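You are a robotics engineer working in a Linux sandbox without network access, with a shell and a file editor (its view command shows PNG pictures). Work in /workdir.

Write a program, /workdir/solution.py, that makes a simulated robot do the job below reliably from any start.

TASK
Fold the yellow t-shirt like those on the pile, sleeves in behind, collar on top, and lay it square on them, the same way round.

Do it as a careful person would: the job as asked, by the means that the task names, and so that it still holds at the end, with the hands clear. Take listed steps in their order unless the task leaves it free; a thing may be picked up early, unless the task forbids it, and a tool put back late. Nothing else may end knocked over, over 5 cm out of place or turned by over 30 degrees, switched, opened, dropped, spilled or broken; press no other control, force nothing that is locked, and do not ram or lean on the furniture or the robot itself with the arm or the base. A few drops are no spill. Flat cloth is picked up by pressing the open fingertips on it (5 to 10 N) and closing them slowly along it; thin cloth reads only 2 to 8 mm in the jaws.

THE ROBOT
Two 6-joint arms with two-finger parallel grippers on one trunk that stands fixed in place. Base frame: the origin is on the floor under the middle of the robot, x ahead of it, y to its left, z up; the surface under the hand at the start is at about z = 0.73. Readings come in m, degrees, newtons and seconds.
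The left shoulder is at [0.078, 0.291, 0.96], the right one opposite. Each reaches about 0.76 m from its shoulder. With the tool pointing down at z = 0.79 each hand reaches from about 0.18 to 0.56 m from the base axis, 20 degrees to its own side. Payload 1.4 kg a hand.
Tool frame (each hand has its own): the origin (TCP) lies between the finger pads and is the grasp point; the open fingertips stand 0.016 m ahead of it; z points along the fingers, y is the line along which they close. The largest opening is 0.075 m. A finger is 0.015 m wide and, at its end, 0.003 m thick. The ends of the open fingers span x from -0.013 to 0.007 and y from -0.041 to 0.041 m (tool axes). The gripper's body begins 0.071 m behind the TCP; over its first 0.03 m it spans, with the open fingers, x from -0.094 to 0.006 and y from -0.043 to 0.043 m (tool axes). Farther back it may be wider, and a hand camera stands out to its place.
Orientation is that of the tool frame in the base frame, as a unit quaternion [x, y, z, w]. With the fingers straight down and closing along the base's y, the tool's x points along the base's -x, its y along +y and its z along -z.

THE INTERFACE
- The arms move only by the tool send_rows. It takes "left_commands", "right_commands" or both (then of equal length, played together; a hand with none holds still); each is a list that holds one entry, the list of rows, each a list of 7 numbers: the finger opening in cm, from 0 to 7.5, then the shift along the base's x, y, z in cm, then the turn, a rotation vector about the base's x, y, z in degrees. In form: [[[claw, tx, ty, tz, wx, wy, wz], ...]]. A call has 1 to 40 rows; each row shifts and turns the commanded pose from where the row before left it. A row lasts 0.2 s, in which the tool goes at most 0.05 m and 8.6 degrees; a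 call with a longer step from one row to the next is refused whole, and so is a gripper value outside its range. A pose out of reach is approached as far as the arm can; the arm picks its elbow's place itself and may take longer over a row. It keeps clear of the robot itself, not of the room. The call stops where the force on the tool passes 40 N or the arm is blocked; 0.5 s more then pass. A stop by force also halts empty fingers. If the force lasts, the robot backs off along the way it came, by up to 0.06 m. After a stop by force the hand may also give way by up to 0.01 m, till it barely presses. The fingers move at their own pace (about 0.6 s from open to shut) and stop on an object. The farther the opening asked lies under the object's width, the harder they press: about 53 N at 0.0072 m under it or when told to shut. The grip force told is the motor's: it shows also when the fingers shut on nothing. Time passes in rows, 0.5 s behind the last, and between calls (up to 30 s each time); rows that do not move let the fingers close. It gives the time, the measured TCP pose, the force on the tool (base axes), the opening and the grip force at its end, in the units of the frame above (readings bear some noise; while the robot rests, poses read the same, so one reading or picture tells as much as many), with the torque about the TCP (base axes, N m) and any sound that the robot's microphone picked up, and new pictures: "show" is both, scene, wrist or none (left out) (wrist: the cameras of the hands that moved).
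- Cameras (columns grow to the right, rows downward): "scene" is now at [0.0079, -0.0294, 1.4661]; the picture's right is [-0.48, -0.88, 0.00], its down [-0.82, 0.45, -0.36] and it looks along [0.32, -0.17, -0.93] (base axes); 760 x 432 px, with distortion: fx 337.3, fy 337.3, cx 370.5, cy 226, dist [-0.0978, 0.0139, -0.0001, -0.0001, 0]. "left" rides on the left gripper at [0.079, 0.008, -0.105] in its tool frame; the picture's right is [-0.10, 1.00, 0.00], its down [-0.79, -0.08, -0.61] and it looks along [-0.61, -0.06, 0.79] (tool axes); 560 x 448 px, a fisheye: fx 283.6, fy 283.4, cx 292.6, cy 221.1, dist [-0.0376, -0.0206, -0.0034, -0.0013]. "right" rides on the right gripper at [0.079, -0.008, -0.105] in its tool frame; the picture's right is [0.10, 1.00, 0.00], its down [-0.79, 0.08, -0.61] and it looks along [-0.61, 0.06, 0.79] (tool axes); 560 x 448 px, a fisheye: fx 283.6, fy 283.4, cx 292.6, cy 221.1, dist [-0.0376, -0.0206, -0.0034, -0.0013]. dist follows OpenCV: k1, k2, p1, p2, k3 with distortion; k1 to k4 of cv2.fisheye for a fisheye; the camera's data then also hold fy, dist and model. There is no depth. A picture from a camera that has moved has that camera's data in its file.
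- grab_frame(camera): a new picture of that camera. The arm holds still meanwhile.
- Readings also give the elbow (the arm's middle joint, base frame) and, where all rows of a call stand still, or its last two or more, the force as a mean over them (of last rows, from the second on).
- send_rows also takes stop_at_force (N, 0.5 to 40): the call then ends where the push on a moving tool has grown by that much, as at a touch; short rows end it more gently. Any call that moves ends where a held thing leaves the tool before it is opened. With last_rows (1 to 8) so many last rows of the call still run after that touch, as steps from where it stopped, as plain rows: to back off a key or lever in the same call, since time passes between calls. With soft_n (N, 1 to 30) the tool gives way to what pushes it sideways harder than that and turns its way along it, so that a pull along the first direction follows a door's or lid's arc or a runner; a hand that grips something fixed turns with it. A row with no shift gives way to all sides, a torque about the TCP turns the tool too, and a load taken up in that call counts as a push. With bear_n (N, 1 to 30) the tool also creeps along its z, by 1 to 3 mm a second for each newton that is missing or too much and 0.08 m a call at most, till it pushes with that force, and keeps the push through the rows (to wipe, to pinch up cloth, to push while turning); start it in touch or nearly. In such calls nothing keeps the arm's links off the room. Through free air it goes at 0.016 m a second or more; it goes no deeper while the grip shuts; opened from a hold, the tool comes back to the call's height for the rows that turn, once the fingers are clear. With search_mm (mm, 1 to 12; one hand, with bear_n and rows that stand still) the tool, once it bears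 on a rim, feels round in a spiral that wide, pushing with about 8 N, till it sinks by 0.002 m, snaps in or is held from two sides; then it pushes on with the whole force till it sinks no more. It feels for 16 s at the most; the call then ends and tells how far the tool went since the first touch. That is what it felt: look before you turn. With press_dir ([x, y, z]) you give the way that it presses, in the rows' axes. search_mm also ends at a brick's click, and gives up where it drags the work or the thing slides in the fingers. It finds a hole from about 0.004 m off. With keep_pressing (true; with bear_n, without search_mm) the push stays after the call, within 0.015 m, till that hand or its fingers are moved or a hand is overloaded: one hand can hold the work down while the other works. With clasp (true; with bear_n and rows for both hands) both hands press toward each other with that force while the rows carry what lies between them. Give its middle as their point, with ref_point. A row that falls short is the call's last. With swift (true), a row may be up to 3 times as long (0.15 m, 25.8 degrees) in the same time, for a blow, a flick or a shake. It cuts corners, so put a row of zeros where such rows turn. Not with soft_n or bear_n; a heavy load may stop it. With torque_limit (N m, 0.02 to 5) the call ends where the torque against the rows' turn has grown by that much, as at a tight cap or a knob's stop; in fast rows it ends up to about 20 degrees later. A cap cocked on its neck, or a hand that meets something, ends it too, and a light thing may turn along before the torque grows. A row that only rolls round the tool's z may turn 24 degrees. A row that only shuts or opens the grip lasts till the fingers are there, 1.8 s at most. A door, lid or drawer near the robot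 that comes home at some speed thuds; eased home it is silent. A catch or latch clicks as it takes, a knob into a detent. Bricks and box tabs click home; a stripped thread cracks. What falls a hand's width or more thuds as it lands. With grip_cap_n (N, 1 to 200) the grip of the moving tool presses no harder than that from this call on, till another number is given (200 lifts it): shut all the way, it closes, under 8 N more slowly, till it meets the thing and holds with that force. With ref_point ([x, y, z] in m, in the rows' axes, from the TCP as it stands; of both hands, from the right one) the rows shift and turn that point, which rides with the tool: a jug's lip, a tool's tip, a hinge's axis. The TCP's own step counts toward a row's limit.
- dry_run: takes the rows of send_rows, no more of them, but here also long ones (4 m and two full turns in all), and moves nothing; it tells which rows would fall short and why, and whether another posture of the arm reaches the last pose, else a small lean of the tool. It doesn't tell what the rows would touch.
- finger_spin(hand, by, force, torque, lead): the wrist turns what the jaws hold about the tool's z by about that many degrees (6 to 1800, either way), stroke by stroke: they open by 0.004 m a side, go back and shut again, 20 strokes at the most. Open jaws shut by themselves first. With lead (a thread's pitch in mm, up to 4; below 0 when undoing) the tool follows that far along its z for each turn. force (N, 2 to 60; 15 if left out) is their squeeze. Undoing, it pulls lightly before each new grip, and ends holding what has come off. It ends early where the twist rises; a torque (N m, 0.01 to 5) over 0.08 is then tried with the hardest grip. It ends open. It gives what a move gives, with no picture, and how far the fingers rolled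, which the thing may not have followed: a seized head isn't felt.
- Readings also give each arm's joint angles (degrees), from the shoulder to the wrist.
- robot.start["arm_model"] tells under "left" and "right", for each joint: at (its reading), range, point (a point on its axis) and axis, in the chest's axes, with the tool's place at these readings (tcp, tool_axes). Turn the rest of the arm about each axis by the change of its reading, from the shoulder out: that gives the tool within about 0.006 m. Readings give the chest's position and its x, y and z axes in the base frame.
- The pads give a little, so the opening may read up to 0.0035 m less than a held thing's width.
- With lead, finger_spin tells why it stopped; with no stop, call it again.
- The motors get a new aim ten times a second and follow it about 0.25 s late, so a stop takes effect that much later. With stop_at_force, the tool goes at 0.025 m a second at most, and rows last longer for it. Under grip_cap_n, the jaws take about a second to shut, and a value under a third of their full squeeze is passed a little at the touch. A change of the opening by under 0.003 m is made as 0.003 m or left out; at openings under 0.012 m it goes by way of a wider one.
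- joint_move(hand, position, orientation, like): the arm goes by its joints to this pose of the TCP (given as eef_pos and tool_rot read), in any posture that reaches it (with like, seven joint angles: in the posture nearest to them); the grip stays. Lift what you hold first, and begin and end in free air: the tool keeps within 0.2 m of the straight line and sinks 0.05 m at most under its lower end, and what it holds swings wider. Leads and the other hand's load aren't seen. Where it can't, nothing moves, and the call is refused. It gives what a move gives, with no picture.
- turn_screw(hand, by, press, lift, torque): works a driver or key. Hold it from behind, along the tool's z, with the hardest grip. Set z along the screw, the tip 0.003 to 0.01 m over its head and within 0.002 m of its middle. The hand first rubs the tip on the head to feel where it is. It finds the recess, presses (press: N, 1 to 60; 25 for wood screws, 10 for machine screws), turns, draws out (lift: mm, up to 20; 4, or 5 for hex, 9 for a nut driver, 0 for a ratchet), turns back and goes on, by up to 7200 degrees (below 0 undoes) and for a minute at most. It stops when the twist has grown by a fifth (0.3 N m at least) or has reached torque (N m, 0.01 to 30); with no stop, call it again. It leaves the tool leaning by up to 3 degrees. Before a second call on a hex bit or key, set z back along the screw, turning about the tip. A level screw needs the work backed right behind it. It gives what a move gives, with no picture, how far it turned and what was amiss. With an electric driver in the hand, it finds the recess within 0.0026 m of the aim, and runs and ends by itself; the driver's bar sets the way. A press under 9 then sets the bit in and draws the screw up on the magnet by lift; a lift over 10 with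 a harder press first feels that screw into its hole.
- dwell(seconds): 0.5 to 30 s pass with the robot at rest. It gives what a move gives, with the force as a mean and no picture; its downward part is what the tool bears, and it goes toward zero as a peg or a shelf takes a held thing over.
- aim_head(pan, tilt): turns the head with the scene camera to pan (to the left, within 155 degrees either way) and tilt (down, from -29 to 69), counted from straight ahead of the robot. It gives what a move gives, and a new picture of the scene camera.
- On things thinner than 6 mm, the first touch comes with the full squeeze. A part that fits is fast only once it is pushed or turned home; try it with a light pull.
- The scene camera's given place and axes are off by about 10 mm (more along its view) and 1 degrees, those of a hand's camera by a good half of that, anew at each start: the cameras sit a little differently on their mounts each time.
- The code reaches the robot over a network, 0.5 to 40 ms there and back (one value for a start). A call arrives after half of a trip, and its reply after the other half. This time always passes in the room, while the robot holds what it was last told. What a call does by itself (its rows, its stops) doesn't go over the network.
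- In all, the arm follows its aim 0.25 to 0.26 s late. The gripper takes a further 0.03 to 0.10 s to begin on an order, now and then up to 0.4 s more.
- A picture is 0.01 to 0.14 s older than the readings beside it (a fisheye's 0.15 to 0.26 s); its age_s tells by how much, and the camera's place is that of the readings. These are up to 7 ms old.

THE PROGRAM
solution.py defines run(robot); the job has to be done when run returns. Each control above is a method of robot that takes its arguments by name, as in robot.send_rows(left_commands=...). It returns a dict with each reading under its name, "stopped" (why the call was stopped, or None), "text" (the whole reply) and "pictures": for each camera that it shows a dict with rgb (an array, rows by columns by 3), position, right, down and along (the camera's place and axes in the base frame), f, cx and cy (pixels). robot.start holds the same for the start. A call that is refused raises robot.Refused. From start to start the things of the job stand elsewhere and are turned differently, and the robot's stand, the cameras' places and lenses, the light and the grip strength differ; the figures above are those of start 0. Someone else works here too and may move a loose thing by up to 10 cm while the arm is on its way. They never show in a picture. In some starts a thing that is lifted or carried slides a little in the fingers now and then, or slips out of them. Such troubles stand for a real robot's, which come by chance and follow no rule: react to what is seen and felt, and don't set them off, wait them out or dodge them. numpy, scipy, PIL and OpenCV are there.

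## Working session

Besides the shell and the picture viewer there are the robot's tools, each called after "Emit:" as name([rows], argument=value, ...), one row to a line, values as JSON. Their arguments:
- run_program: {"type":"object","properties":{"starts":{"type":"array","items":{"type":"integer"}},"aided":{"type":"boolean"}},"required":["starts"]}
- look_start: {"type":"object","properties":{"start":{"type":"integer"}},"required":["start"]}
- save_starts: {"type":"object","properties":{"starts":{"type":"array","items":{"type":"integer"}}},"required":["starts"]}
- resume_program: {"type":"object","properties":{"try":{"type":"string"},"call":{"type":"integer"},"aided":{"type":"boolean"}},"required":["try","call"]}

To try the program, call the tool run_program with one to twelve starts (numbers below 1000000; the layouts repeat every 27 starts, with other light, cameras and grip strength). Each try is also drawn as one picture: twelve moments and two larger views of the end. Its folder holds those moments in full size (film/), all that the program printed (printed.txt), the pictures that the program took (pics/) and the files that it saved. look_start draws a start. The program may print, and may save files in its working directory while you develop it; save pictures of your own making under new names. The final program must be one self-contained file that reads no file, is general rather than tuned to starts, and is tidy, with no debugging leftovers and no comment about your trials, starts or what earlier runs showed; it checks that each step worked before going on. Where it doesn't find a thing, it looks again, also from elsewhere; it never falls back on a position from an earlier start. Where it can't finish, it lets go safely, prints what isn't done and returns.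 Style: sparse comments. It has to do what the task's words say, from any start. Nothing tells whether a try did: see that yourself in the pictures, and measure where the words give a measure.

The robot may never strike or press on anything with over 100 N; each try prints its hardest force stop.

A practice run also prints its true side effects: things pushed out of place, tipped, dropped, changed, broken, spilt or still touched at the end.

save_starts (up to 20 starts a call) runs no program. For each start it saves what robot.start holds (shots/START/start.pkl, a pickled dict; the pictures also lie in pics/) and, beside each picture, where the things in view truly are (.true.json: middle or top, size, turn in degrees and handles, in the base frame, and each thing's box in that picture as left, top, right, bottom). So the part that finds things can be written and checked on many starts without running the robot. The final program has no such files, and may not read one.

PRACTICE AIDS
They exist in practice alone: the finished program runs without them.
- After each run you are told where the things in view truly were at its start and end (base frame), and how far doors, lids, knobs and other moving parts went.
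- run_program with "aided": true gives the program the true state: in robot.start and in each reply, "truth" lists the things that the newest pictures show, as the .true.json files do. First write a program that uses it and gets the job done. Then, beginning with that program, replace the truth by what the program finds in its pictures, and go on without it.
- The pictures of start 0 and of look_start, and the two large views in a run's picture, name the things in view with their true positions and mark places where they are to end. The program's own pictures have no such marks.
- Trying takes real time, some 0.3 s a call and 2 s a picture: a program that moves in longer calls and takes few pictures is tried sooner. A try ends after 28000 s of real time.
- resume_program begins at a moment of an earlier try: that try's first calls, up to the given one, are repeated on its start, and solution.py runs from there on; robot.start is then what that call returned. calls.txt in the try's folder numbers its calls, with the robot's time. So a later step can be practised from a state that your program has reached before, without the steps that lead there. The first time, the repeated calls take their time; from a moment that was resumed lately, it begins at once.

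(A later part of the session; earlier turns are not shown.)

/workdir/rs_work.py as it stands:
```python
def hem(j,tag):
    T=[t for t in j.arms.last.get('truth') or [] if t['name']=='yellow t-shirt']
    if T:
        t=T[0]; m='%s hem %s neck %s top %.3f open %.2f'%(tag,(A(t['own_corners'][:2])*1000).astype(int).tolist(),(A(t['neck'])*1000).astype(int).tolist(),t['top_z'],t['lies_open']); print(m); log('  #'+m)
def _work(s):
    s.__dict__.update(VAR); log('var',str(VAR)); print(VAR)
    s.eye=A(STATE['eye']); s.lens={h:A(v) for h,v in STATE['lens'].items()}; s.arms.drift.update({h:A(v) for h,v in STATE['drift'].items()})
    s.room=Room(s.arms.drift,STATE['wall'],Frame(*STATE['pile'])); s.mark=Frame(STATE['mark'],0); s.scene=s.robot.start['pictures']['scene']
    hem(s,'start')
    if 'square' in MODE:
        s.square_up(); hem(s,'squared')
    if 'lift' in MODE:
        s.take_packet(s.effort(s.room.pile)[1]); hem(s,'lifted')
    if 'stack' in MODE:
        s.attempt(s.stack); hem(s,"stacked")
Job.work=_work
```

```bash
cd /workdir && sed -n 1,420p src/4_job.py
```

```text
# ---------------------------------------------------------------- the job

LOOKOUTS = [(0, 69, 0.33), (14, 69, 0.42), (-10, 64, 0.42)]  # head pan, head tilt, hands' distance from the middle
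UPRIGHT, CARRYING, PUSHING = (1.5, 1, 30), (4, 3, 0.5), (6, 3, 2)
PILE_HALF = A([0.1, 0.09])
NEAR_HOME = 0.034


class Job:
    crease = ((0.075, 0.081), (0.077, 0.087))
    fold, grip, inner = 0.171, 0.11, 0.046
    inset, opening = 0.022, 6.8
    lay = ((-0.04, 0.11), (-0.02, 0.068), (0.002, 0.042), (0, 0.022))
    sweep, leans, push = 4.0, (20, 12.5), 8
    lead, top = 0.012, 0.152
    spread, stroke, weight, deepest = 0.005, 0.011, 2.5, 0.058

    def __init__(self, robot):
        self.robot, self.arms = robot, Arms(robot)
        self.eye, self.lens = np.zeros(3), {h: np.zeros(3) for h in SIDE}
        self.room = self.scene = self.mark = self.home = None
        self.lookout, self.wary = 0, True

    # ---- looking

    def aim_head(self):
        pan, tilt, _ = LOOKOUTS[self.lookout]
        self.robot.aim_head(pan=pan, tilt=tilt)

    def look(self):
        """Parks the hands out of the way and takes a scene picture."""
        arms, wide = self.arms, LOOKOUTS[self.lookout][2]
        park = Stop({h: A([0.36, wide * s, 1.08]) for h, s in SIDE.items()}, dict.fromkeys(SIDE, (0, 50, 0)))
        if not arms.go([park], 'scene'):
            arms.go([Stop({h: arms.tip(h) + [-0.02, 0.03 * s, 0.02] for h, s in SIDE.items()}), park])
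            arms.last = self.robot.grab_frame(camera='scene')
        self.scene = arms.last['pictures']['scene']
        arms.skew = dict.fromkeys(SIDE, 0.0)

    def view(self, height):
        return View(dict(self.scene, position=self.scene['position'] + self.eye), height)

    def survey(self):
        """Finds the shirt, the pile and the wall; the shirt's size sets the scene camera's distance right."""
        self.eye = np.zeros(3)
        view = self.view(0.003)
        fits = [(*view.flat_shirt(mark), mark) for mark in view.prints()]
        if len(fits) < 2 or max(f[1] for f in fits) < 0.6:
            raise Unseen('the flat shirt and the pile are not both seen')
        shirt, _, scale, self.mark = max(fits, key=lambda f: f[1])
        self.eye = (self.scene['position'] - shirt.at(PRINT)) * (1 / scale - 1)
        view = self.view(0.003)
        shirt = view.flat_shirt(self.find(view))[0]
        pile = self.find_pile(~morph(drawn(shirt), cv2.MORPH_DILATE, 25))[0]
        self.room = Room(self.arms.drift, view.wall(shirt), pile)

    def find(self, view):
        """The print of the shirt being folded."""
        marks = view.prints()
        if self.room and marks:
            nearest = min(marks, key=self.room.pile.distance)
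            if len(marks) > 1 or nearest.distance(self.room.pile) < 0.08:
                marks.remove(nearest)
        mark = min(marks, key=self.mark.distance, default=None)
        if mark is None or mark.distance(self.mark) > 0.3:
            raise Unseen("the shirt's print is not seen")
        self.mark = mark
        return mark

    def find_pile(self, where=True):
        """The pile's frame (origin in its middle), its print and its layers."""
        self.find(self.view(0.01))
        view = self.view(PILE_HEIGHT - 0.002)
        mark = max(view.prints(), key=self.mark.distance, default=self.mark)
        if mark.distance(self.mark) < 0.12:
            raise Unseen('the pile is not seen')
        mask = view.garment(mark) & where & (np.linalg.norm(mark.local(GRID), axis=2) < 0.16)
        frame = view.straightened(mark, mask, -0.035, 0.075)
        far = np.percentile(frame.local(GRID[mask])[:, 0], 99.7)
        return frame.moved(far - 0.085, 0.002), mark, view.print_layers(0.002) + [Layer(0, mask, view.height, 0.012)]

    def cloth(self, height):
        """The places (u, v) that the shirt covers, seen from its print."""
        view = self.view(height)
        mark = self.find(view)
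        return mark.local(GRID[view.garment(mark)]).T

    def picture(self, hand):
        cam = self.arms.last['pictures'].get(hand) or self.robot.grab_frame(camera=hand)['pictures'][hand]
        return cam, *self.arms.read(hand), self.arms.gap(hand)

    def correct(self, hands, layers, most=0.04):
        """Sets the hands' drift from their cameras, which also shows whether the cloth is still where it was seen."""
        for hand in hands:
            cam, tip, R, gap = self.picture(hand)
            cam = dict(cam, position=cam['position'] + R.apply(self.lens[hand]))
            drift, skew, share = locate(cam, tip, R, gap, layers, self.arms.drift[hand], most / 3)
            note('locate', hand, drift - self.arms.drift[hand], share)  # DEBUG
            if share > 0.55 and np.linalg.norm(drift - self.arms.drift[hand]) < most:
                trust = np.interp(share, [0.65, 0.9], [0, 0.9])
                self.arms.drift[hand] = drift * [1, 1, trust] + (tip - self.arms.aim[hand][0]) * [0.6, 0.6, 0]
                self.arms.skew[hand] = skew * trust
            elif self.wary:
                raise Again('the cloth is not where it was seen')

    @staticmethod
    def flat_layers(view, shirt, folded):
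        def open_side(P):
            return shirt.local(P)[:, 1] * folded < 0.02

        return [Layer(0, drawn(shirt), 0.004, 0.002, open_side)] + view.print_layers(0.003)

    def calibrate(self):
        """Holds the fingers over plain cloth, to see where they are for their cameras and on the map."""
        view = self.view(0.003)
        shirt = view.flat_shirt(self.find(view))[0]
        angles, todo = dict.fromkeys(SIDE, (shirt.heading, 0, 0)), list(SIDE)
        for u, v, z in ((0.08, 0.095, 0.06), (0.12, 0.09, 0.035)):
            self.arms.go(self.room.route([Stop({h: shirt.at(u, v * s, z) for h, s in SIDE.items()}, angles, 5.0)]), 'wrist')
            for hand in list(todo):
                shift = lens_shift(*self.picture(hand))
                if shift is not None:
                    self.lens[hand] = shift
                    todo.remove(hand)
            if not todo:
                break
        note('lens', self.lens)  # DEBUG
        self.correct(SIDE, self.flat_layers(view, shirt, 0), 0.06)

    # ---- gripping

    def pinch(self, tips, angles, opening, wanted=TWO_PLIES):
        """Presses the open fingers on the cloth and closes them slowly along it."""
        todo = list(tips)
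        for left, press in ((2, self.push), (1, self.push + 2), (0, self.push + 4)):
            touch = {h: tips[h] + UP * 0.004 for h in todo}
            self.arms.must([Stop(touch, angles, rows=2), Stop(touch, press=press, rows=2)])
            self.arms.feel(todo, press)
            path = [Stop(touch, press=press)]
            for i, claw in enumerate(np.arange(opening - 0.45, 1.2, -0.45)):
                path.append(Stop(touch, claw=claw, press=press + 0.3 * (i % 2 == 0)))
            self.arms.must(path + [Stop(touch, claw=0, press=press + 0.6)])
            todo = [h for h in todo if not self.arms.holds(h, wanted if left else ONE_PLY)]
            if not todo:
                return
            touch, wider = {h: touch[h] for h in todo}, min(7.5, opening + 1.2)
            above = {h: p + UP * 0.012 for h, p in touch.items()}
            self.arms.must([Stop(touch, claw=opening, press=2, rows=3), Stop(above, claw=wider, rows=2)])
            opening = wider
        raise Again('the fingers do not take the cloth')

    def lift(self, path, show=None):
        """Plays a path with cloth in both hands; where one has lost it, the other puts it back."""
        start = Stop({h: self.arms.tip(h) + UP * 0.01 for h in SIDE}, self.arms.angles(), step=0.02)
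        if not (self.arms.go(path, show) and all(self.arms.holds(h) for h in SIDE)):
            self.arms.go([start])
            raise Again('the shirt slipped from the fingers')

    def let_go(self, way=0.0):
        """Opens the fingers, draws them back along themselves, then up and apart."""
        arms, angles = self.arms, self.arms.angles()
        tips = {h: arms.tip(h) + way for h in SIDE}
        opening = Stop({h: tips[h] + UP * 0.002 for h in SIDE}, claw={h: max(3.0, arms.claw[h]) for h in SIDE}, rows=3)
        drawn_out = {h: tips[h] - arms.aim[h][1].apply([0, 0, 0.035]) for h in SIDE}
        clear = {h: A([min(p[0], self.room.wall - 0.14), p[1] + 0.1 * SIDE[h], p[2] + 0.06]) for h, p in drawn_out.items()}
        easy = {h: a * [1, 1, 0.3] for h, a in angles.items()}
        arms.go([opening] + self.room.route([Stop(drawn_out, angles, rows=2), Stop(clear, easy)], guess=angles))

    # ---- the sides

    def span(self, shirt, side, near):
        """Where along a crease to grip, and how far back the hands must go to pass the sill on their way up."""
        x, slope = shirt.at(0, side * 0.08)[0], shirt.e[0]
        room = (self.room.wall - 0.112 - x) / slope
        far = np.clip(room, np.clip(room + 0.022, 0.3, 0.33), 0.35)
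        back = max(0, far - room)
        return {'near': np.clip((0.236 + self.arms.drift[near][0] - x) / slope + back, 0.028, 0.07), 'far': far}, back

    def first_side(self, shirt):
        """The side to begin with, and where that fold should leave the shirt for the other side's."""
        middle = shirt.at(0.19)
        side = 1 if middle[1] < 0 else -1
        y = side * max(side * middle[1] + 0.02, 0)
        if side > 0:
            y = max(middle[1] + 0.02, min(y, self.room.pile.origin[1] - 0.29))
        shift = abs(y - middle[1])
        slack = np.degrees((shift - 0.015) / 0.17)
        x = np.clip(middle[0], min(0.4, self.room.wall - 0.262), self.room.wall - 0.262)
        x = min(x, middle[0] + 0.25 * shift)
        return side, Frame((x, y), shirt.heading - np.clip(shirt.heading, -slack, slack)).moved(-0.19)

    def fold_side(self, folded):
        """Lifts the shirt along a crease till the side hangs free, and lays it down again over that side."""
        arms, room, view = self.arms, self.room, self.view(0.003)
        shirt = view.flat_shirt(self.find(view), folded)[0]
        top, drag = (0.148, 0.015) if folded else (0.158, 0.025)
        side, goal = (-folded, shirt.moved(0, -folded * drag)) if folded else self.first_side(shirt)
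        near = 'left' if side > 0 else 'right'
        far = other(near)
        span, back = self.span(shirt, side, near)
        goal = goal.moved(-back if folded else -self.span(goal, side, near)[1])
        note('side', side, far, shirt.origin, shirt.heading, goal.origin, goal.heading, span, back)  # DEBUG
        yaw, opening, wide = dict.fromkeys(SIDE, 0.0), {near: 4.6, far: 4.0}, self.crease[abs(folded)]

        def crease(frame, v=0.0, z=0.0, taut=0.002, **options):
            tips = {far: frame.at(span['far'] + taut, side * (wide[0] + v), z),
                    near: frame.at(span['near'] - taut, side * (wide[1] + v), z)}
            angles = {far: (frame.heading + yaw[far], 32, 0), near: (frame.heading + yaw[near], -8, -side * 40)}
            return Stop(tips, angles, **options)

        both = room.postures(crease(goal, 0, 0.04, 0), {near: (2, 1, 1), far: (4, 1, 6)})[0]
        yaw = {h: both[h][0] - goal.heading for h in SIDE}
        stiff = {near: (8, 1, 1), far: (8, 1, 6)}
        stop = crease(shirt, taut=0)
        tips, upright = stop.tips, {h: (*a[:2], 0) for h, a in stop.angles.items()}
        hover = tips[far] + [-0.03, 0.02 * SIDE[far], 0.05]
        aside = hover + [0.01, 0.13 * SIDE[far], 0.04]
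        held = tips[near] + UP * 0.018
        layers = self.flat_layers(view, shirt, folded)

        # The hand at the hem grips first and leans away, to make room for the other arm.
        arms.must(room.route([Stop({near: tips[near] + UP * 0.03, far: aside}, upright, opening)], (3, 1, 3)), 'wrist')
        self.correct([near], layers[:1])
        angles = room.postures(Stop({near: tips[near]}, upright), (8, 1, 30))[0]
        arms.must([Stop({near: held}, angles)])
        self.pinch({near: tips[near]}, angles, opening[near])
        angles = room.postures(Stop({near: held, far: tips[far]}, stop.angles), {**stiff, far: (8, 1, 30)})[0]
        arms.must([Stop({near: held}, {near: angles[near] * [1, 1, 0.5]}, rows=2),
                   Stop({near: held, far: (aside + hover) / 2}, angles),
                   *room.route([Stop({near: held, far: hover}, angles, step=0.03)], stiff)], 'wrist')
        self.correct([far], layers)
        angles = room.postures(Stop({near: held, far: tips[far]}, angles), {**stiff, far: (8, 1, 30)})[0]
        arms.must([Stop({near: held, far: tips[far] + UP * 0.018}, angles)])
        self.pinch({far: tips[far]}, angles, opening[far])

        start, peak = crease(shirt.moved(-back)), crease(goal, -top - drag, top)
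        rise = [Stop({h: p + (peak.tips[h] - p) * [f ** 1.3, f ** 1.3, f] for h, p in start.tips.items()},
                     peak.angles, step=0.025, rows=3 if f < 0.3 else 1) for f in (0.16, 0.45, 0.7, 1)]
        arc = ((0.012 - top, top - 0.004), (0.035 - top, top - 0.022), (-0.075, 0.085), (-0.035, 0.045), (-0.008, 0.022))
        fall = [crease(goal, v - drag, z, step=0.017) for v, z in arc] + [crease(goal, 0, 0.015, step=0.017)]
        room.route(rise + fall, stiff, arms.angles())
        self.lift(rise)
        arms.go(fall)
        self.let_go(goal.n * side * 0.008)
        self.look()
        return side

    def side_is_under(self, side):
        u, v = self.cloth(0.006)
        note('beyond', np.sum((v * side > 0.125) & (v * side < 0.2)) * RES ** 2 * 1e4)  # DEBUG
        return np.sum((v * side > 0.125) & (v * side < 0.2)) * RES ** 2 < 0.004

    # ---- the lower half

    def fold_half(self):
        """Lifts the middle of the strip and lays the chest over the lower half."""
        arms, room, view = self.arms, self.room, self.view(0.008)
        mark = self.find(view)
        mask = view.garment(mark)
        strip = view.straightened(mark, mask, -0.22, 0.07).moved(self.fold - PRINT)
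        note('strip', strip.origin, strip.heading, view.sides(strip, mask, [-0.16, -0.09, 0, 0.09, 0.16]))  # DEBUG
        edges = dict(zip(SIDE, np.median(view.sides(strip, mask, [-0.015, 0, 0.015]), 0)))

        def stop(u, z, apart=0.0, step=0.02, **options):
            tips = {h: strip.at(u, edges[h] + s * (apart - self.inset), z) for h, s in SIDE.items()}
            return Stop(tips, {h: (strip.heading - 90 * s, 28, 0) for h, s in SIDE.items()}, step=step, **options)

        tips, angles = stop(0, 0).tips, room.postures(stop(0, 0), UPRIGHT)[0]
        approach = room.route([stop(0, 0.1, 0.07, 0.04, claw=self.opening)], guess=angles)
        arms.must(approach + [Stop(stop(0, 0.035).tips, angles)], 'wrist')
        self.correct(SIDE, view.print_layers(0.003) + [Layer(0, mask, view.height, 0.004)])
        self.pinch(tips, angles, self.opening, ALL_PLIES)

        x, top = [p[0] for p in tips.values()], self.top
        ahead = min(0.15, room.wall - 0.11 - max(x))
        behind = min(0.13, min(x) - max(d[0] for d in arms.drift.values()) - 0.225)
        bend = min(ahead - 0.04, 0.185 - behind)
        rise = [stop(0, 0.03, rows=3), stop(0.3 * ahead, 0.65 * top), stop(0.7 * ahead, 0.93 * top), stop(ahead, top)]
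        fall = [stop(u, z, step=0.018) for u, z in ((bend, top - 0.003), ((bend - behind) / 2, 0.57 * top), (-behind, 0.02))]
        note('half', ahead, bend, behind)  # DEBUG
        room.route(rise + fall, guess=angles)
        self.lift(rise)
        arms.go(fall)
        self.let_go(-strip.e * 0.008)
        self.look()

    def half_is_under(self, _):
        u, v = self.cloth(0.015)
        note('length', np.ptp(u[abs(v) < 0.07]))  # DEBUG
        return np.ptp(u[abs(v) < 0.07]) < 0.27

    # ---- the pile

    @staticmethod
    def carrying(frame, u, z, half, tilt, lean=35, **options):
        tips = {h: frame.at(u, s * half, z) for h, s in SIDE.items()}
        return Stop(tips, {h: (frame.heading, tilt[h], -s * lean) for h, s in SIDE.items()}, **options)

    def laying(self, pile, half, tilt):
        return [self.carrying(pile, self.grip - 0.103 + u, PILE_HEIGHT + z, half, tilt, step=0.015) for u, z in self.lay]

    def effort(self, pile):
        """How awkward it is for both hands to stand over a pile here, the tilts that they need, and the right hand's lean."""
        room, path = Room(self.arms.drift, self.room.wall, pile), self.laying(pile, 0.049, dict.fromkeys(SIDE, 12))
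        high, low = (room.postures(stop, (3, 1.2, 0.7)) for stop in (path[1], path[-1]))
        return max(high[2], low[2]), {h: min(a[1], 28) for h, a in low[0].items()}, low[0]['right'][2]

    def pushing(self, pile, side, gap, z, **options):
        """The left hand's open fingers beside a pile, and what that posture costs."""
        stop = Stop({'left': pile.at(0, side * (PILE_HALF[1] + gap), z)}, {'left': (pile.heading + 90 * side, -12, 0)}, **options)
        stop.angles, _, cost = Room(self.arms.drift, self.room.wall, pile).postures(stop, PUSHING)
        stop.claw = {'left': np.interp(abs(stop.angles['left'][2]), [7, 12, 20], [7.5, 5, 3.5])}
        return stop, cost

    def shortfall(self, pile):
        """How far the pile has to come to the right, and to turn, for the right hand to reach over it."""
        packet, turned = self.cloth(0.015)[1].max(), pile.heading - (self.home or pile).heading
        best = self.effort(pile)[0] - (250 if self.home else 100), 0, 0
        note('effort', best)  # DEBUG
        for d in np.arange(0.03, 0.2, 0.015):
            for angle in np.arange(0, min(350 * d, 27 + turned), 5):
                place, cost = pile.swung(-d, -angle), 4000 * d + 4 * angle + 100 * (d > NEAR_HOME)
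                gap = min(self.mark.local(place.at(u, -PILE_HALF[1]))[1] for u in (-PILE_HALF[0], 0.03)) - packet
                if cost < best[0] and gap > 0.035 and place.distance(Frame((0.06, -0.3), 0)) < 0.82:
                    best = min(best, (cost + self.effort(place)[0] + 0.2 * self.pushing(place, 1, 0, 0.01)[1], d, angle))
        note('effort', best)  # DEBUG
        return -best[1], -best[2]

    def push_pile(self, shift, angle, layers=None):
        """Slides the pile sideways by its foot, with both fingertips of the left hand."""
        arms, pile, side = self.arms, self.room.pile, -np.sign(shift)

        def stop(share, gap, z, **options):
            return self.pushing(pile.swung(shift * share, angle * share), side, gap, z, **options)[0]

        arms.must([stop(0, 0.045, 0.15), stop(0, 0.04, 0.06)], layers and 'wrist')
        if layers:
            self.correct(['left'], layers)
        self.home = self.home or pile
        low = 0.01 - np.clip(arms.read('left')[0][2] - arms.aim['left'][0][2], -0.012, 0.008)
        arms.go([stop(0, 0.03, low, step=0.02)] + [stop(share, -0.005, low, step=0.012) for share in (0, 0.33, 0.66, 1)])
        arms.go([stop(1, 0.025, 0.02, step=0.02), stop(1, 0.04, 0.15)])
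        self.room.pile = pile.swung(shift, angle)
        self.look()

    def bring_pile(self):
        """Gives the pile's print and layers, once it lies within both hands' reach."""
        for left in (2, 1, 0):
            self.room.pile, mark, layers = self.find_pile()
            shift, angle = self.shortfall(self.room.pile) if left else (0, 0)
            note('pile', self.room.pile.origin, self.room.pile.heading, shift, angle)  # DEBUG
            if not shift:
                return mark, layers
            self.push_pile(shift, angle, layers)

    def gather(self, packet, half, tilt, layers):
        """One finger comes down inside each side edge; the other sweeps in along the mat, under all layers."""
        arms, lean = self.arms, dict.fromkeys(SIDE, 0)
        inner = dict.fromkeys(SIDE, np.clip(self.inner, half - self.deepest, half - 0.04))

        def stop(hands, share=1.0, press=0.0, z=0.0, out=0.0, **options):
            tips, angles, claw = {}, {}, {}
            for h in hands:
                gap = np.interp(share, [0, 1], [0.016, min(0.075, half - inner[h] + 0.016)]) if share >= 0 else 0.01
                slant = np.interp(gap, [0.015, 0.056], self.leans) + lean[h]
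                across, up, _ = unit(slant) * gap / 2
                tips[h] = packet.at(0, SIDE[h] * (inner[h] + out + across - self.lead * np.interp(share, [0, 0.35, 0.85, 1], [0.3, 1, 1, 0])), 0.003 + z + up)
                angles[h], claw[h] = (packet.heading, tilt[h], -slant * SIDE[h]), 100 * gap * (share >= 0)
            return Stop(tips, angles, claw, press, **options)

        arms.must(self.room.route([stop(SIDE, z=0.12, out=0.05)]) + [stop(SIDE, z=0.045, out=0.01)], 'wrist')
        self.correct(SIDE, layers)
        todo, press = list(SIDE), self.sweep
        for left in (2, 1, 0):
            arms.must([stop(todo, z=0.03), stop(todo, rows=3), stop(todo, press=2, rows=2)])
            arms.feel(todo, 2)
            arms.must([stop(todo, press=press, rows=2)])
            arms.feel(todo, press)
            if getattr(self, 'watch', 0):  # DEBUG
                for part in ((1,), (0.9, 0.8, 0.7), (0.6, 0.5, 0.4), (0.3, 0.2, 0.1), (0, -1)):  # DEBUG
                    swept = arms.go([stop(todo, share, press) for share in part], 'both'); hem(self, 'part')  # DEBUG
            else:  # DEBUG
              swept = arms.go([stop(todo, share, press) for share in (*np.linspace(1, 0, 12), -1)])
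            if swept:
                todo = [h for h in todo if not arms.holds(h, ALL_PLIES if left else ONE_PLY)]
                if not todo:
                    return inner
            arms.go([stop(todo, 0.5, z=0.006, rows=3), stop(todo, z=0.02, out=0.004, rows=2), stop(todo, z=0.045)])
            press += 1 if swept else -1
            for h in todo:
                inner[h] -= 0.011 * swept
                lean[h] -= 4 * (not swept)
            if swept and len(todo) == 1:
                held = other(todo[0])
                arms.go([Stop({held: arms.tip(held) + UP * 0.002}, {held: (packet.heading, tilt[held], -30 * SIDE[held])})])
        raise Again('the fingers do not take the folded shirt')

    def take_packet(self, tilt):
        """Lifts the folded shirt by both sides; gives the frame between the grips, half their distance and the tilts."""
        view, low = self.view(0.02), self.view(0.012)
        mark = self.find(view)
        mask = low.garment(mark)
        packet = low.straightened(mark, mask, -0.045, 0.06)
        u, v = packet.local(GRID[mask]).T
        packet = packet.moved((u[abs(v) < 0.06].min() + u.max()) / 2 - 0.1 + self.grip)
        note('packet', packet.origin, packet.heading, low.sides(packet, mask, [-0.055, -0.03, 0, 0.03, 0.06]), np.ptp(u))  # DEBUG
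        left, right = np.median(low.sides(packet, mask, [-0.01, 0, 0.01]), 0)
        packet, half = packet.moved(0, (left + right) / 2), (left - right) / 2
        over = self.carrying(packet, 0, 0.05, half, tilt, 12)
        tilt = {h: a[1] for h, a in self.room.postures(over, (30, 1, 30))[0].items()}
        inner = self.gather(packet, half, tilt, view.print_layers(0.003) + [Layer(0, mask, low.height, 0.006)])
        packet, half = packet.moved(0, (inner['left'] - inner['right']) / 2), sum(inner.values()) / 2 + 0.004
        back = min(-0.03, self.room.wall - 0.17 - packet.origin[0])
        rise = [self.carrying(packet, back * 0.3, 0.04, half, tilt, 30, rows=3),
                self.carrying(packet, back * 0.7, 0.1, half, tilt, step=0.025),
                self.carrying(packet, back, 0.17, half, tilt, step=0.025)]
        self.lift(self.room.route(rise, CARRYING), 'both')
        return packet, back, half, tilt

    def stack(self):
```

```bash
cd /workdir && sed -n '421,$p' src/4_job.py; cat src/5_debug.py; cat build.py; cat b2.py
```

```text
        """Sees where the hands are over the pile, then carries the folded shirt there and lays it down."""
        arms, room = self.arms, self.room
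        mark, layers = self.bring_pile()
        _, tilt, lean = self.effort(room.pile)
        pile, on_mat = room.pile.moved(0, -0.00035 * max(lean - 42, 0)), dict(arms.drift)
        above = [self.carrying(pile, u, PILE_HEIGHT + z, half, tilt, claw=1.5)
                 for u, z, half in ((-0.03, 0.15, 0.07), (0, 0.06, 0.052))]
        arms.go(room.route(above, CARRYING), 'wrist')
        self.correct(SIDE, layers)
        on_pile, arms.skew = dict(arms.drift), dict.fromkeys(SIDE, 0.0)
        arms.go(above[:1])
        arms.drift.update(on_mat)

        packet, back, half, tilt = self.take_packet(tilt)
        self.scene = arms.last['pictures']['scene']
        now = min(self.view(PILE_HEIGHT - 0.002).prints(), key=mark.distance, default=mark)
        note('pile print', now.distance(mark), now.heading - mark.heading)  # DEBUG
        if 0.015 < now.distance(mark) < 0.12:
            arms.go(room.route([self.carrying(packet, 0, 0.016, half, tilt, step=0.02)], CARRYING))
            raise Again('the pile has been moved')

        path = []
        for share in (0.33, 0.66, 1):
            frame = packet.moved(back).toward(pile.moved(self.grip - 0.103 + self.lay[0][0]), share)
            path.append(self.carrying(frame, 0, 0.17, half, tilt, step=0.025))
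            path[-1].tips = {h: p + (1 - share) * (on_pile[h] - arms.drift[h]) for h, p in path[-1].tips.items()}
        arms.drift.update(on_pile)
        arms.skew = dict.fromkeys(SIDE, 0.0)
        path += self.laying(pile, half + self.spread, tilt)
        room.route(path, CARRYING, arms.angles())
        for _ in range(2):
            if arms.go(path):
                break
            path = path[-2:]
        angles = arms.angles()
        tips = {h: arms.tip(h) + UP * np.clip(2 * (arms.read(h)[0] - arms.aim[h][0])[2] - 0.006, 0, 0.02) for h in SIDE}

        def apart(v, z, **options):
            """The lower fingers keep their height as they open."""
            return Stop({h: tips[h] + pile.n * s * v + UP * (z + 0.012 * abs(unit(angles[h][2])[1])) for h, s in SIDE.items()},
                        angles, **options)

        away = room.route([apart(0.045, 0.002, rows=3), apart(0.06, 0.05), apart(0.06, 0.11)], guess=angles)
        arms.go([apart(0.012, 0, claw=3.0, rows=3)] + away)
        peek(self)  # DEBUG
        self.smooth(pile, tilt)
        room.pile_height = 2 * PILE_HEIGHT
        self.look()

    def smooth(self, pile, tilt):
        """Strokes the top layer outward from the middle."""
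        def stop(half, z, **options):
            return self.carrying(pile, 0.015, PILE_HEIGHT + z, half, tilt, claw=0, **options)

        inner, outer = 0.045, 0.045 + self.stroke
        path = [stop(0.075, 0.13), stop(inner, 0.055), stop(inner, 0.012, step=0.015), stop(inner, 0.012, press=self.weight, rows=2),
                stop(outer, 0.012, press=self.weight, step=0.005), stop(outer, 0.045, step=0.012), stop(0.1, 0.13)]
        self.room.route(path, CARRYING)
        self.arms.go(path)

    def top_print(self):
        top = min(self.view(self.room.pile_height - 0.01).prints(), key=self.room.pile.distance, default=None)
        if top is None or top.distance(self.room.pile) > 0.15:
            raise Unseen('no print is seen on the pile')
        return top

    def check_stack(self):
        pile, top = self.room.pile, self.top_print()
        note('top', pile.local(top.origin), top.heading - pile.heading)  # DEBUG
        if any(mark.distance(pile) > 0.13 for mark in self.view(0.02).prints()):
            raise Unfinished('the shirt lies beside the pile')
        if top.distance(pile.moved(0.015)) > 0.04 or abs(top.heading - pile.heading) > 25:
            raise Unfinished('the shirt does not lie square on the pile')

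    def return_pile(self):
        """Slides the pile back along the arc that leads to its old place."""
        for _ in range(3):
            pile, home = self.room.pile, self.home
            if pile.distance(home) < NEAR_HOME:
                return
            shift, turned = pile.local(home.origin)[1] - 0.005, home.heading - pile.heading
            angle = np.clip(2 * (heading_of(pile.local(home.origin)) - 90), turned - 12, turned + 12)
            if shift < 0.015:
                break
            before = self.top_print()
            self.push_pile(shift, np.clip(angle, -250 * shift, 250 * shift))
            after = self.top_print()
            self.room.pile = Frame(pile.origin + after.origin - before.origin, pile.heading + after.heading - before.heading)
            note('returned', home.local(self.room.pile.origin), self.room.pile.heading - home.heading)  # DEBUG
        if self.room.pile.distance(self.home) > 0.05:
            raise Unfinished('the pile is not back in its place')

    # ---- the whole

    def attempt(self, step, *args, check=None):
        """Where a step fails or finds things otherwise than seen, it lets go, looks again and begins anew."""
        for left in (3, 2, 1, 0):
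            self.wary = left > 1
            try:
                result = step(*args)
                if check and not self.attempt(check, result):
                    raise Again('a fold did not take')
                return result
            except Again as why:
                note('AGAIN', why)  # DEBUG
                if not left:
                    raise Unfinished(why)
                if isinstance(why, Unseen):
                    self.lookout = (self.lookout + 1) % len(LOOKOUTS)
                    self.aim_head()
                self.retreat()

    def retreat(self):
        if self.room and min(self.arms.tip(h)[2] for h in SIDE) < TABLE + 0.15:
            self.let_go()
        self.look()

    def work(self):
        self.aim_head()
        self.look()
        self.attempt(self.survey)
        self.attempt(self.calibrate)
        side = self.attempt(self.fold_side, 0, check=self.side_is_under)
        self.attempt(self.fold_side, side, check=self.side_is_under)
        self.attempt(self.fold_half, check=self.half_is_under)
        self.attempt(self.stack)
        self.attempt(self.check_stack)

    def tidy(self):
        if self.home:
            self.attempt(self.return_pile)
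        inspect(self)  # DEBUG


def run(robot):
    job = Job(robot)
    for part in (job.work, job.tidy):
        try:
            part()
        except (Unfinished, robot.Refused) as why:
            print('Not done:', why)
            job.retreat()


import time as _time, json as _json, sys as _sys
_T0 = _time.time()
np.set_printoptions(precision=3, suppress=True, linewidth=200)
def _fmt(v):
    if isinstance(v, np.ndarray): return str(v.round(3).tolist()).replace(', ', ',')
    if isinstance(v, dict): return ' '.join(k[0] + _fmt(x) for k, x in v.items())
    return '%.3f' % v if isinstance(v, float) else str(v)
def log(*a): print(*[_fmt(v) for v in a], file=open('log.txt', 'a'))
def note(tag, *a):
    if tag == 'locate' and hasattr(locate, 'info'):
        x, n = locate.info; return log('   locate', a[0][0], 'change', (a[1][:2] * 1000).round().astype(int), 'd', (x[:3] * 1000).round().astype(int), 'rot', np.degrees(x[3:]).round().astype(int), 'k %.2f n %d' % (a[2], n))
    log('  #' + tag, *a)
_go, _route, _N = Arms.go, Room.route, [0]
_JOB = []
def _truth(L):
    T = L.get('truth') or []
    t = [t for t in T if t['name'] == 'yellow t-shirt']; p = [t for t in T if t['name'].startswith('folded')]
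    if t and p:
        p.sort(key=lambda q: -q['centre'][2]); F = Frame(p[0]['centre'], p[0]['yaw'] + 90); t = t[0]
        if np.linalg.norm(F.local(A(t['centre']))) > 0.1: F = Frame((0, 0), 0)
        try: log('  #truth corners', F.local(A(t['corners'])), 'own', F.local(A(t['own_corners'])), 'neck', F.local(A(t['neck'])), 'top', t['top_z'], 'pile', [(q['centre'][:2], q['yaw'] + 90) for q in p])
        except Exception as e: log('  #truth', repr(e), str(t))
def _logged(s, stops, show=None):
    f = _sys._getframe(1)
    if f.f_code.co_name == 'must': f = f.f_back
    tag = f.f_code.co_name
    if tag == 'look': tag = 'look_' + f.f_back.f_code.co_name
    ok = _go(s, stops, show); L = s.last
    msg = '%-16s r%.0f t%.1f' % (tag[:16], _time.time() - _T0, L['time'])
    for h in SIDE:
        if any(h in k.tips for k in stops):
            p, R = s.read(h); want = [k.tips[h] for k in stops if h in k.tips][-1] - s.drift[h]
            msg += ' | %s %.3f %.3f %.3f (%d %d %d) e%s Fz %.0f g %.1f/%.0f' % (h[0], *p, *angles_of(R), _fmt(((p - want) * 1000).round().astype(int)), L[h + '_wrist_force'][2], L[h + '_finger_gap'] * 1000, L[h + '_finger_force'])
    log(msg)
    for line in L['text'].split('\n'):
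        if line and line.split(':')[0].split('_')[0] not in ('time', 'left', 'right', 'chest position', 'chest axes', 'head pan, tilt', 'stops so far') and 'joints allow' not in line and 'pictures' not in line and 'hardest' not in line: log('    !', line[:200])
    if show and type(s.robot).__name__ != 'Fake':
        from PIL import Image
        _N[0] += 1
        for name, c in L.get('pictures', {}).items():
            f = 'p%02d_%s_%s' % (_N[0], tag, name); d = {k: (v.tolist() if hasattr(v, 'tolist') else v) for k, v in c.items() if k != 'rgb'}
            if name in SIDE: d.update(tip=s.read(name)[0].tolist(), quat=L[name + '_tool_rot'], gap=s.gap(name), drift=s.drift[name].tolist(), lens=_JOB[0].lens[name].tolist())
            else: d.update(eye=_JOB[0].eye.tolist(), truth=L.get('truth'))
            Image.fromarray(c['rgb']).save(f + '.png'); _json.dump(d, open(f + '.json', 'w'))
        if show != 'wrist': _truth(L)
    return ok
def _routed(s, stops, *a, **k):
    _route(s, stops, *a, **k)
    for q in stops:
        o = s.strain(q.tips, A([[q.angles[h] for h in q.tips]]))[0]
        if o.max() > 0.004: log('      posture', _sys._getframe(1).f_code.co_name, q.tips, {h: A(v).round() for h, v in q.angles.items()}, 'bad %.3f' % o.max(), (['reach', 'close', 'q4', 'q6', 'table', 'wall', 'side', 'stand', 'sill', 'pile'] * len(q.tips) + ['arms'])[o.argmax()])
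    return stops
Arms.go, Room.route = _logged, _routed
_init = Job.__init__
def _made(s, robot):
    _init(s, robot); _JOB[:] = [s]
    k = VARIANT.get(round(robot.start['pictures']['scene']['f'], 2) if 'scene' in robot.start['pictures'] else 0, {}); s.__dict__.update(k); log('variant', str(k))
Job.__init__ = _made
def inspect(j):
    P = j.room.pile
    j.arms.go(j.room.route([Stop({'left': P.at(-0.02, 0.0, 0.22)}, {'left': (P.heading, -25, 0)}, 7.5)], (1, 1, 1)), 'wrist'); j.look()
def peek(j):
    j.look()
def snap(j):
    a = j.arms; ask = dict(a.asked); lack = dict(a.lack); rows = a.rows
    a.rows = lambda stops: {h: [[a.claw[h], 0, 0, 0, 0, 0, 0]] for h in SIDE}
    a.go([Stop({h: a.tip(h) for h in SIDE})], 'both'); del a.rows
import sys,glob,pickle,re,os
def build(variants=None,extra='',final=False):
    t=''.join(open(f).read() for f in sorted(glob.glob('/workdir/src/[1-4]*.py')))
    if final: t=''.join(l for l in t.splitlines(True) if '# DEBUG' not in l)
    else:
        V={}
        for s,k in (variants or {}).items(): V[round(pickle.load(open(f'/workdir/shots/{s}/start.pkl','rb'))['pictures']['scene']['f'],2)]=k
        assert len(V)==len(variants or {})
        t+=open('/workdir/src/5_debug.py').read()+'VARIANT = %r\n'%V+extra
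    open('/workdir/solution.py','w').write(t)
if __name__=='__main__': build(final='final' in sys.argv)
from build import build
D=dict(inner=.042)
S=dict(spread=.009)
T=dict(top=.14)
build({2:{**D},4:{**D,**S},16:{**T},18:{**D,**T},20:{**D,**S,**T},23:{},12:{**D,**S},0:{**S,**T},9:{**S},19:{**S,**T},7:{**D,**T},13:{}})
```

```bash
cd /workdir && cat runs/039_start0/log.txt | cut -c1-330 | tail -60; cat off.py; cat rep.py; cat rs.py
```

```text
fold_half        r959 t76.7 | l 0.374 0.063 0.759 (-93 27 0) e[-4,6,0] Fz 2 g 67.9/0 | r 0.363 -0.044 0.768 (86 27 0) e[-4,-7,0] Fz 1 g 68.4/0
   locate l change [4,-12] d [2,-17,5] rot [-3,-2,5] k 0.73 n 234
   locate r change [-9,7] d [-7,-20,2] rot [-2,0,-2] k 0.91 n 227
pinch            r973 t79.0 | l 0.372 0.069 0.730 (-93 27 -1) e[-5,2,-3] Fz 7 g 67.9/0 | r 0.372 -0.043 0.739 (86 26 0) e[-6,-4,6] Fz 15 g 68.1/0
pinch            r1030 t82.3 | l 0.373 0.067 0.729 (-93 27 -1) e[-4,1,0] Fz 7 g 7.5/23 | r 0.379 -0.040 0.740 (86 27 0) e[1,0,1] Fz 8 g 6.6/24
  #half 0.150 0.055 0.130
lift             r1093 t85.8 | l 0.524 0.064 0.866 (-92 23 10) e[-3,8,0] Fz -0 g 7.3/22 | r 0.523 -0.051 0.875 (84 26 -7) e[-5,-2,0] Fz -1 g 6.5/23
fold_half        r1176 t90.3 | l 0.252 0.073 0.749 (-93 29 0) e[5,-1,3] Fz 1 g 7.3/22 | r 0.252 -0.029 0.754 (86 28 0) e[3,1,-1] Fz 1 g 6.5/24
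let_go           r1208 t92.5 | l 0.238 0.194 0.831 (-93 27 -1) e[-3,2,-5] Fz -2 g 29.7/0 | r 0.242 -0.144 0.845 (85 28 0) e[2,3,-1] Fz 0 g 29.7/0
look_fold_half   r1213 t95.5 | l 0.356 0.342 1.071 (0 49 0) e[-4,-2,-5] Fz -3 g 29.7/0 | r 0.368 -0.304 1.082 (0 50 0) e[-1,2,-3] Fz -4 g 29.7/0
  #truth corners [[0.237,-0.069],[0.43,-0.074],[0.403,0.118],[0.225,0.083]] own [[0.361,0.093],[0.376,-0.04],[0.375,0.029],[0.366,-0.007]] neck [0.432,0.019] top 0.770 pile [([0.483, 0.358], 16.0), ([0.475, 0.364], 13.0)]
  #length 0.220
  #effort (np.float64(4174.960649796403), 0, 0)
  #effort (np.float64(819.8983439545532), np.float64(0.06), np.float64(15.0))
  #pile [0.48,0.349,0.73] 15.020 -0.060 -15.000
push_pile        r1227 t104.4 | l 0.448 0.491 0.792 (104 1 -5) e[2,3,6] Fz 1 g 75.0/0
   locate l change [13,19] d [13,5,0] rot [0,-1,2] k 0.97 n 87
push_pile        r1233 t108.1 | l 0.475 0.379 0.733 (91 -10 -12) e[2,12,-1] Fz -1 g 46.9/0
push_pile        r1236 t109.8 | l 0.473 0.410 0.879 (90 -12 0) e[-1,-2,0] Fz -1 g 75.0/0
look_push_pile   r1240 t113.2 | l 0.348 0.326 1.080 (0 49 1) e[2,3,1] Fz 3 g 75.0/0 | r 0.369 -0.305 1.082 (0 50 0) e[0,1,-3] Fz 0 g 29.7/0
  #truth corners [[0.237,-0.069],[0.43,-0.074],[0.403,0.118],[0.225,0.083]] own [[0.361,0.093],[0.376,-0.04],[0.375,0.029],[0.366,-0.007]] neck [0.432,0.019] top 0.770 pile [([0.502, 0.297], 7.0), ([0.496, 0.303], 5.0)]
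  #effort (np.float64(353.6622954202594), 0, 0)
  #effort (np.float64(353.6622954202594), 0, 0)
  #pile [0.499,0.287,0.73] 6.965 0 0
stack            r1251 t119.6 | l 0.484 0.332 0.840 (5 25 -34) e[5,5,10] Fz 1 g 15.0/0 | r 0.516 0.252 0.838 (5 30 53) e[2,-3,2] Fz 1 g 14.7/0
   locate l change [-11,-10] d [3,-3,2] rot [-3,-3,2] k 0.95 n 233
   locate r change [3,-1] d [-6,-25,-2] rot [-3,1,-1] k 0.99 n 220
stack            r1253 t121.4 | l 0.454 0.349 0.911 (7 22 -34) e[-1,1,-8] Fz -2 g 15.0/0 | r 0.487 0.235 0.909 (5 26 48) e[5,-2,-14] Fz -2 g 14.7/0
  #packet [0.336,0.012,0.73] 0.948 [[0.089,-0.091],[0.095,-0.092],[0.094,-0.094],[0.094,-0.095],[0.097,-0.093]] 0.223
gather           r1259 t124.6 | l 0.323 0.091 0.790 (0 24 -12) e[3,-1,5] Fz 3 g 63.8/0 | r 0.348 -0.051 0.792 (1 28 13) e[2,0,2] Fz 1 g 64.3/0
   locate l change [-9,-26] d [5,-19,6] rot [-4,-2,4] k 0.85 n 278
   locate r change [6,3] d [-3,-21,0] rot [-3,0,-3] k 0.91 n 246
gather           r1274 t127.3 | l 0.325 0.109 0.735 (0 23 -9) e[-3,1,-1] Fz 1 g 63.8/0 | r 0.342 -0.043 0.745 (1 28 15) e[3,1,6] Fz 12 g 64.3/0
gather           r1287 t128.2 | l 0.321 0.113 0.730 (0 22 -8) e[-7,4,-5] Fz 1 g 63.8/0 | r 0.342 -0.043 0.746 (1 28 15) e[3,1,0] Fz 5 g 64.3/0
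gather           r1315 t129.9 | l 0.320 0.112 0.727 (1 23 -6) e[-8,33,2] Fz 3 g 42.6/1 | r 0.341 -0.040 0.743 (0 28 13) e[3,-26,2] Fz 1 g 40.9/0
    ! stopped in row 6 (left hand): the force on the tool passed its limit at 40 N (the readings are from after the stop); the commanded pose is now the measured one
gather           r1341 t131.7 | l 0.324 0.109 0.771 (0 23 -9) e[-4,0,-4] Fz -2 g 64.3/0 | r 0.332 -0.046 0.784 (0 26 15) e[-7,-1,-7] Fz -2 g 64.0/0
gather           r1352 t133.4 | l 0.326 0.108 0.729 (0 23 -6) e[-2,-1,1] Fz 1 g 64.3/0 | r 0.336 -0.045 0.744 (0 27 11) e[-3,0,0] Fz 1 g 64.0/0
gather           r1363 t134.3 | l 0.326 0.110 0.729 (0 23 -6) e[-2,1,0] Fz 4 g 64.2/0 | r 0.335 -0.045 0.743 (0 27 11) e[-4,0,-1] Fz 5 g 64.0/0
gather           r1434 t138.0 | l 0.327 0.079 0.728 (0 24 -12) e[-1,1,2] Fz 2 g 7.9/20 | r 0.341 -0.012 0.746 (1 29 19) e[3,3,6] Fz 5 g 8.9/15
lift             r1486 t140.4 | l 0.296 0.084 0.885 (0 23 -31) e[-3,3,-6] Fz -3 g 7.8/19 | r 0.305 -0.020 0.898 (0 27 37) e[-4,-3,-8] Fz -3 g 8.5/13
  #truth corners [[0.226,-0.067],[0.386,-0.064],[0.353,0.121],[0.216,0.095]] own [[0.329,0.09],[0.344,-0.028],[0.339,0.038],[0.334,0.005]] neck [0.381,0.022] top 0.928 pile [([0.502, 0.297], 7.0), ([0.496, 0.303], 5.0)]
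  #pile print 0.300 -8.146
stack            r1637 t147.1 | l 0.490 0.341 0.794 (6 24 -36) e[-2,-1,3] Fz 0 g 7.8/19 | r 0.515 0.254 0.803 (5 35 48) e[-3,2,8] Fz 2 g 8.4/13
stack            r1673 t149.7 | l 0.484 0.398 0.899 (8 22 -36) e[-1,-3,-9] Fz -2 g 30.1/0 | r 0.521 0.195 0.906 (4 34 47) e[-4,2,-17] Fz -2 g 29.5/0
look_peek        r1680 t153.1 | l 0.357 0.330 1.078 (0 50 0) e[3,0,0] Fz 0 g 30.1/0 | r 0.367 -0.300 1.082 (0 50 0) e[3,3,0] Fz 0 g 29.5/0
  #truth corners [[-0.095,-0.086],[0.089,-0.091],[0.079,0.086],[-0.096,0.076]] own [[0.036,0.075],[0.046,-0.057],[0.048,0.011],[0.039,-0.016]] neck [0.065,-0.01] top 0.821 pile [([0.502, 0.296], 7.0), ([0.496, 0.302], 4.0)]
smooth           r1754 t161.2 | l 0.492 0.378 0.891 (7 22 -36) e[-4,-6,-8] Fz -2 g 0.0/39 | r 0.525 0.213 0.885 (3 34 42) e[-6,1,-18] Fz -1 g 0.0/41
look_stack       r1760 t164.8 | l 0.356 0.329 1.077 (0 50 0) e[2,-1,-1] Fz -1 g 0.0/40 | r 0.366 -0.300 1.079 (0 49 0) e[1,3,-3] Fz 0 g 0.0/42
  #truth corners [[-0.098,-0.086],[0.089,-0.093],[0.079,0.084],[-0.1,0.076]] own [[0.037,0.075],[0.044,-0.06],[0.046,0.009],[0.038,-0.019]] neck [0.066,-0.011] top 0.813 pile [([0.502, 0.296], 7.0), ([0.496, 0.302], 4.0)]
  #top [-0.011,-0.007] 1.680
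push_pile        r1765 t169.1 | l 0.508 0.156 0.784 (-83 -6 19) e[0,-2,-4] Fz -1 g 35.2/0
push_pile        r1784 t172.2 | l 0.508 0.256 0.738 (-71 -3 29) e[-1,-9,-4] Fz -1 g 35.2/0
push_pile        r1794 t174.5 | l 0.531 0.219 0.885 (-71 -7 15) e[6,-3,7] Fz 0 g 47.3/0
look_push_pile   r1799 t177.3 | l 0.358 0.329 1.082 (0 50 0) e[4,-1,4] Fz 1 g 47.3/0 | r 0.365 -0.300 1.079 (0 49 0) e[1,3,-3] Fz 0 g 0.0/40
  #truth corners [[-0.099,-0.081],[0.089,-0.09],[0.079,0.088],[-0.101,0.08]] own [[0.037,0.079],[0.043,-0.056],[0.046,0.014],[0.037,-0.015]] neck [0.065,-0.007] top 0.813 pile [([0.499, 0.347], 12.0), ([0.495, 0.337], 7.0)]
  #returned [0.012,-0.012] -3.575
inspect          r1803 t179.4 | l 0.466 0.333 0.953 (13 4 -4) e[-4,-3,5] Fz -2 g 74.8/0
look_inspect     r1806 t181.4 | l 0.355 0.328 1.076 (0 49 0) e[1,-2,-2] Fz 2 g 74.8/0 | r 0.365 -0.300 1.079 (0 49 0) e[1,3,-3] Fz -0 g 0.0/41
  #truth corners [[-0.099,-0.081],[0.089,-0.09],[0.079,0.088],[-0.101,0.08]] own [[0.037,0.079],[0.043,-0.056],[0.046,0.014],[0.037,-0.015]] neck [0.065,-0.007] top 0.813 pile [([0.499, 0.347], 12.0), ([0.495, 0.337], 7.0)]
import sys,glob,json,re,numpy as np,solution as S
for run in sys.argv[1].split(','):
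  for s in sys.argv[2].split(','):
    d=f'runs/{run}_start{s}'; out=s.rjust(3)
    for tag in (sys.argv[3].split(',') if len(sys.argv)>3 else ('peek','stack')):
        P=sorted(glob.glob(d+f'/p*look_{tag}_scene.json'))
        if not P: continue
        T=json.load(open(P[-1])).get('truth') or []; t=[t for t in T if t['name']=='yellow t-shirt']
        if not t or t[0]['centre'][2]<0.77: continue
        t=t[0]; p=sorted([q for q in T if q['name'].startswith('folded')],key=lambda q:-q['centre'][2]); F=S.Frame(p[0]['centre'],p[0]['yaw']+90)
        c=F.local(np.array(t['corners']))*1000; ce=F.local(np.array(t['centre']))*1000; nk=F.local(np.array(t['neck']))*1000
        c=c[np.argsort(c[:,0])]; n,f=c[:2],c[2:]; n=n[np.argsort(-n[:,1])]; f=f[np.argsort(-f[:,1])]
        out+=' | c %3d %3d nk %3d %3d near %4d,%3d %4d,%4d far %3d,%3d %3d,%4d o%d h%d'%(*ce,*nk,*n.ravel(),*f.ravel(),100*t['lies_open'],t['top_z']*1000-771)
    print(out)
import sys,re
run=sys.argv[1]
for s in sys.argv[2].split(','):
    L=open(f'runs/{run}_start{s}/log.txt').read().split('\n'); out=[]; last=''
    for l in L:
        if l.startswith('    !'):
            m=re.search(r'(left|right).*?(limit at 40|other arm|robot.s body|leant on something, up to \d+|joint \d|blocked|stretch|left the tool|slid)',l); e='!%s:%s'%(last,(m[1][0]+' '+m[2][-12:]) if m else l[5:60])
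            if e not in out: out.append(e)
        elif re.search(r' r\d+ t',l):
            last=l[:16].strip()
            if last in('pinch','gather') and re.search(r'g [\d.]+/[1-9]\d',l): out.append(last[0]+' '+','.join(re.findall(r'g ([\d.]+)/\d+',l)))
        elif '#AGAIN' in l: out.append('AGAIN '+l[9:40])
        elif '#side ' in l: out.append('S'+' '.join(l.split()[1:3]))
        elif 'locate' in l and float(re.search(r'k ([\d.]+)',l)[1])<0.6: out.append('k'+re.search(r'k ([\d.]+)',l)[1])
    print(s,' | '.join(out))
"""rs.py RUN s 'dict(...)' mode : builds a program that resumes after the half fold"""
import sys,glob,json,re,pickle,os,numpy as np,lib
from build import build
def state(run,s):
    d=f'runs/{run}_start{s}'; L=open(d+'/log.txt').read(); f=f'/workdir/state_{run}_{s}.json'
    if os.path.exists(f): return json.load(open(f))
    build(); import importlib, solution as S; importlib.reload(S)
    def cam(p):
        c=lib.load(p[:-5]); return {k:np.array(v) if isinstance(v,list) and k!='truth' else v for k,v in c.items()}
    class R: start=pickle.load(open(f'shots/{s}/start.pkl','rb'))
    j=S.Job(R); j.scene=cam(sorted(glob.glob(d+'/p*look_work_scene.json'))[0]); j.survey()
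    W={h:json.load(open(sorted(glob.glob(d+f'/p*_gather_{h}.json'))[0])) for h in ('left','right')}
    t=float(re.findall(r'look_fold_half +r\d+ t([\d.]+)',L)[-1]); C=[l.split() for l in open(d+'/calls.txt')]
    call=int(min(C,key=lambda c:abs(float(c[1])-t))[0])
    T=[q for q in json.load(open(sorted(glob.glob(d+'/p*look_fold_half_scene.json'))[-1]))['truth'] if q['name']=='yellow t-shirt'][0]
    out=dict(call=call,eye=j.eye.tolist(),wall=float(j.room.wall),pile=[j.room.pile.origin[:2].tolist(),float(j.room.pile.heading)],mark=T['centre'][:2],
             lens={h:W[h]['lens'] for h in W},drift={h:W[h]['drift'] for h in W})
    json.dump(out,open(f,'w')); return out
if __name__=='__main__':
    run,s=sys.argv[1:3]; st=state(run,s); var=eval(sys.argv[3]) if len(sys.argv)>3 else {}; mode=sys.argv[4] if len(sys.argv)>4 else 'lift'
    build(extra='STATE=%r\nVAR=%r\nMODE=%r\n'%(st,var,mode)+open('rs_work.py').read())
    print(f'{run}_start{s} call',st['call'])
```

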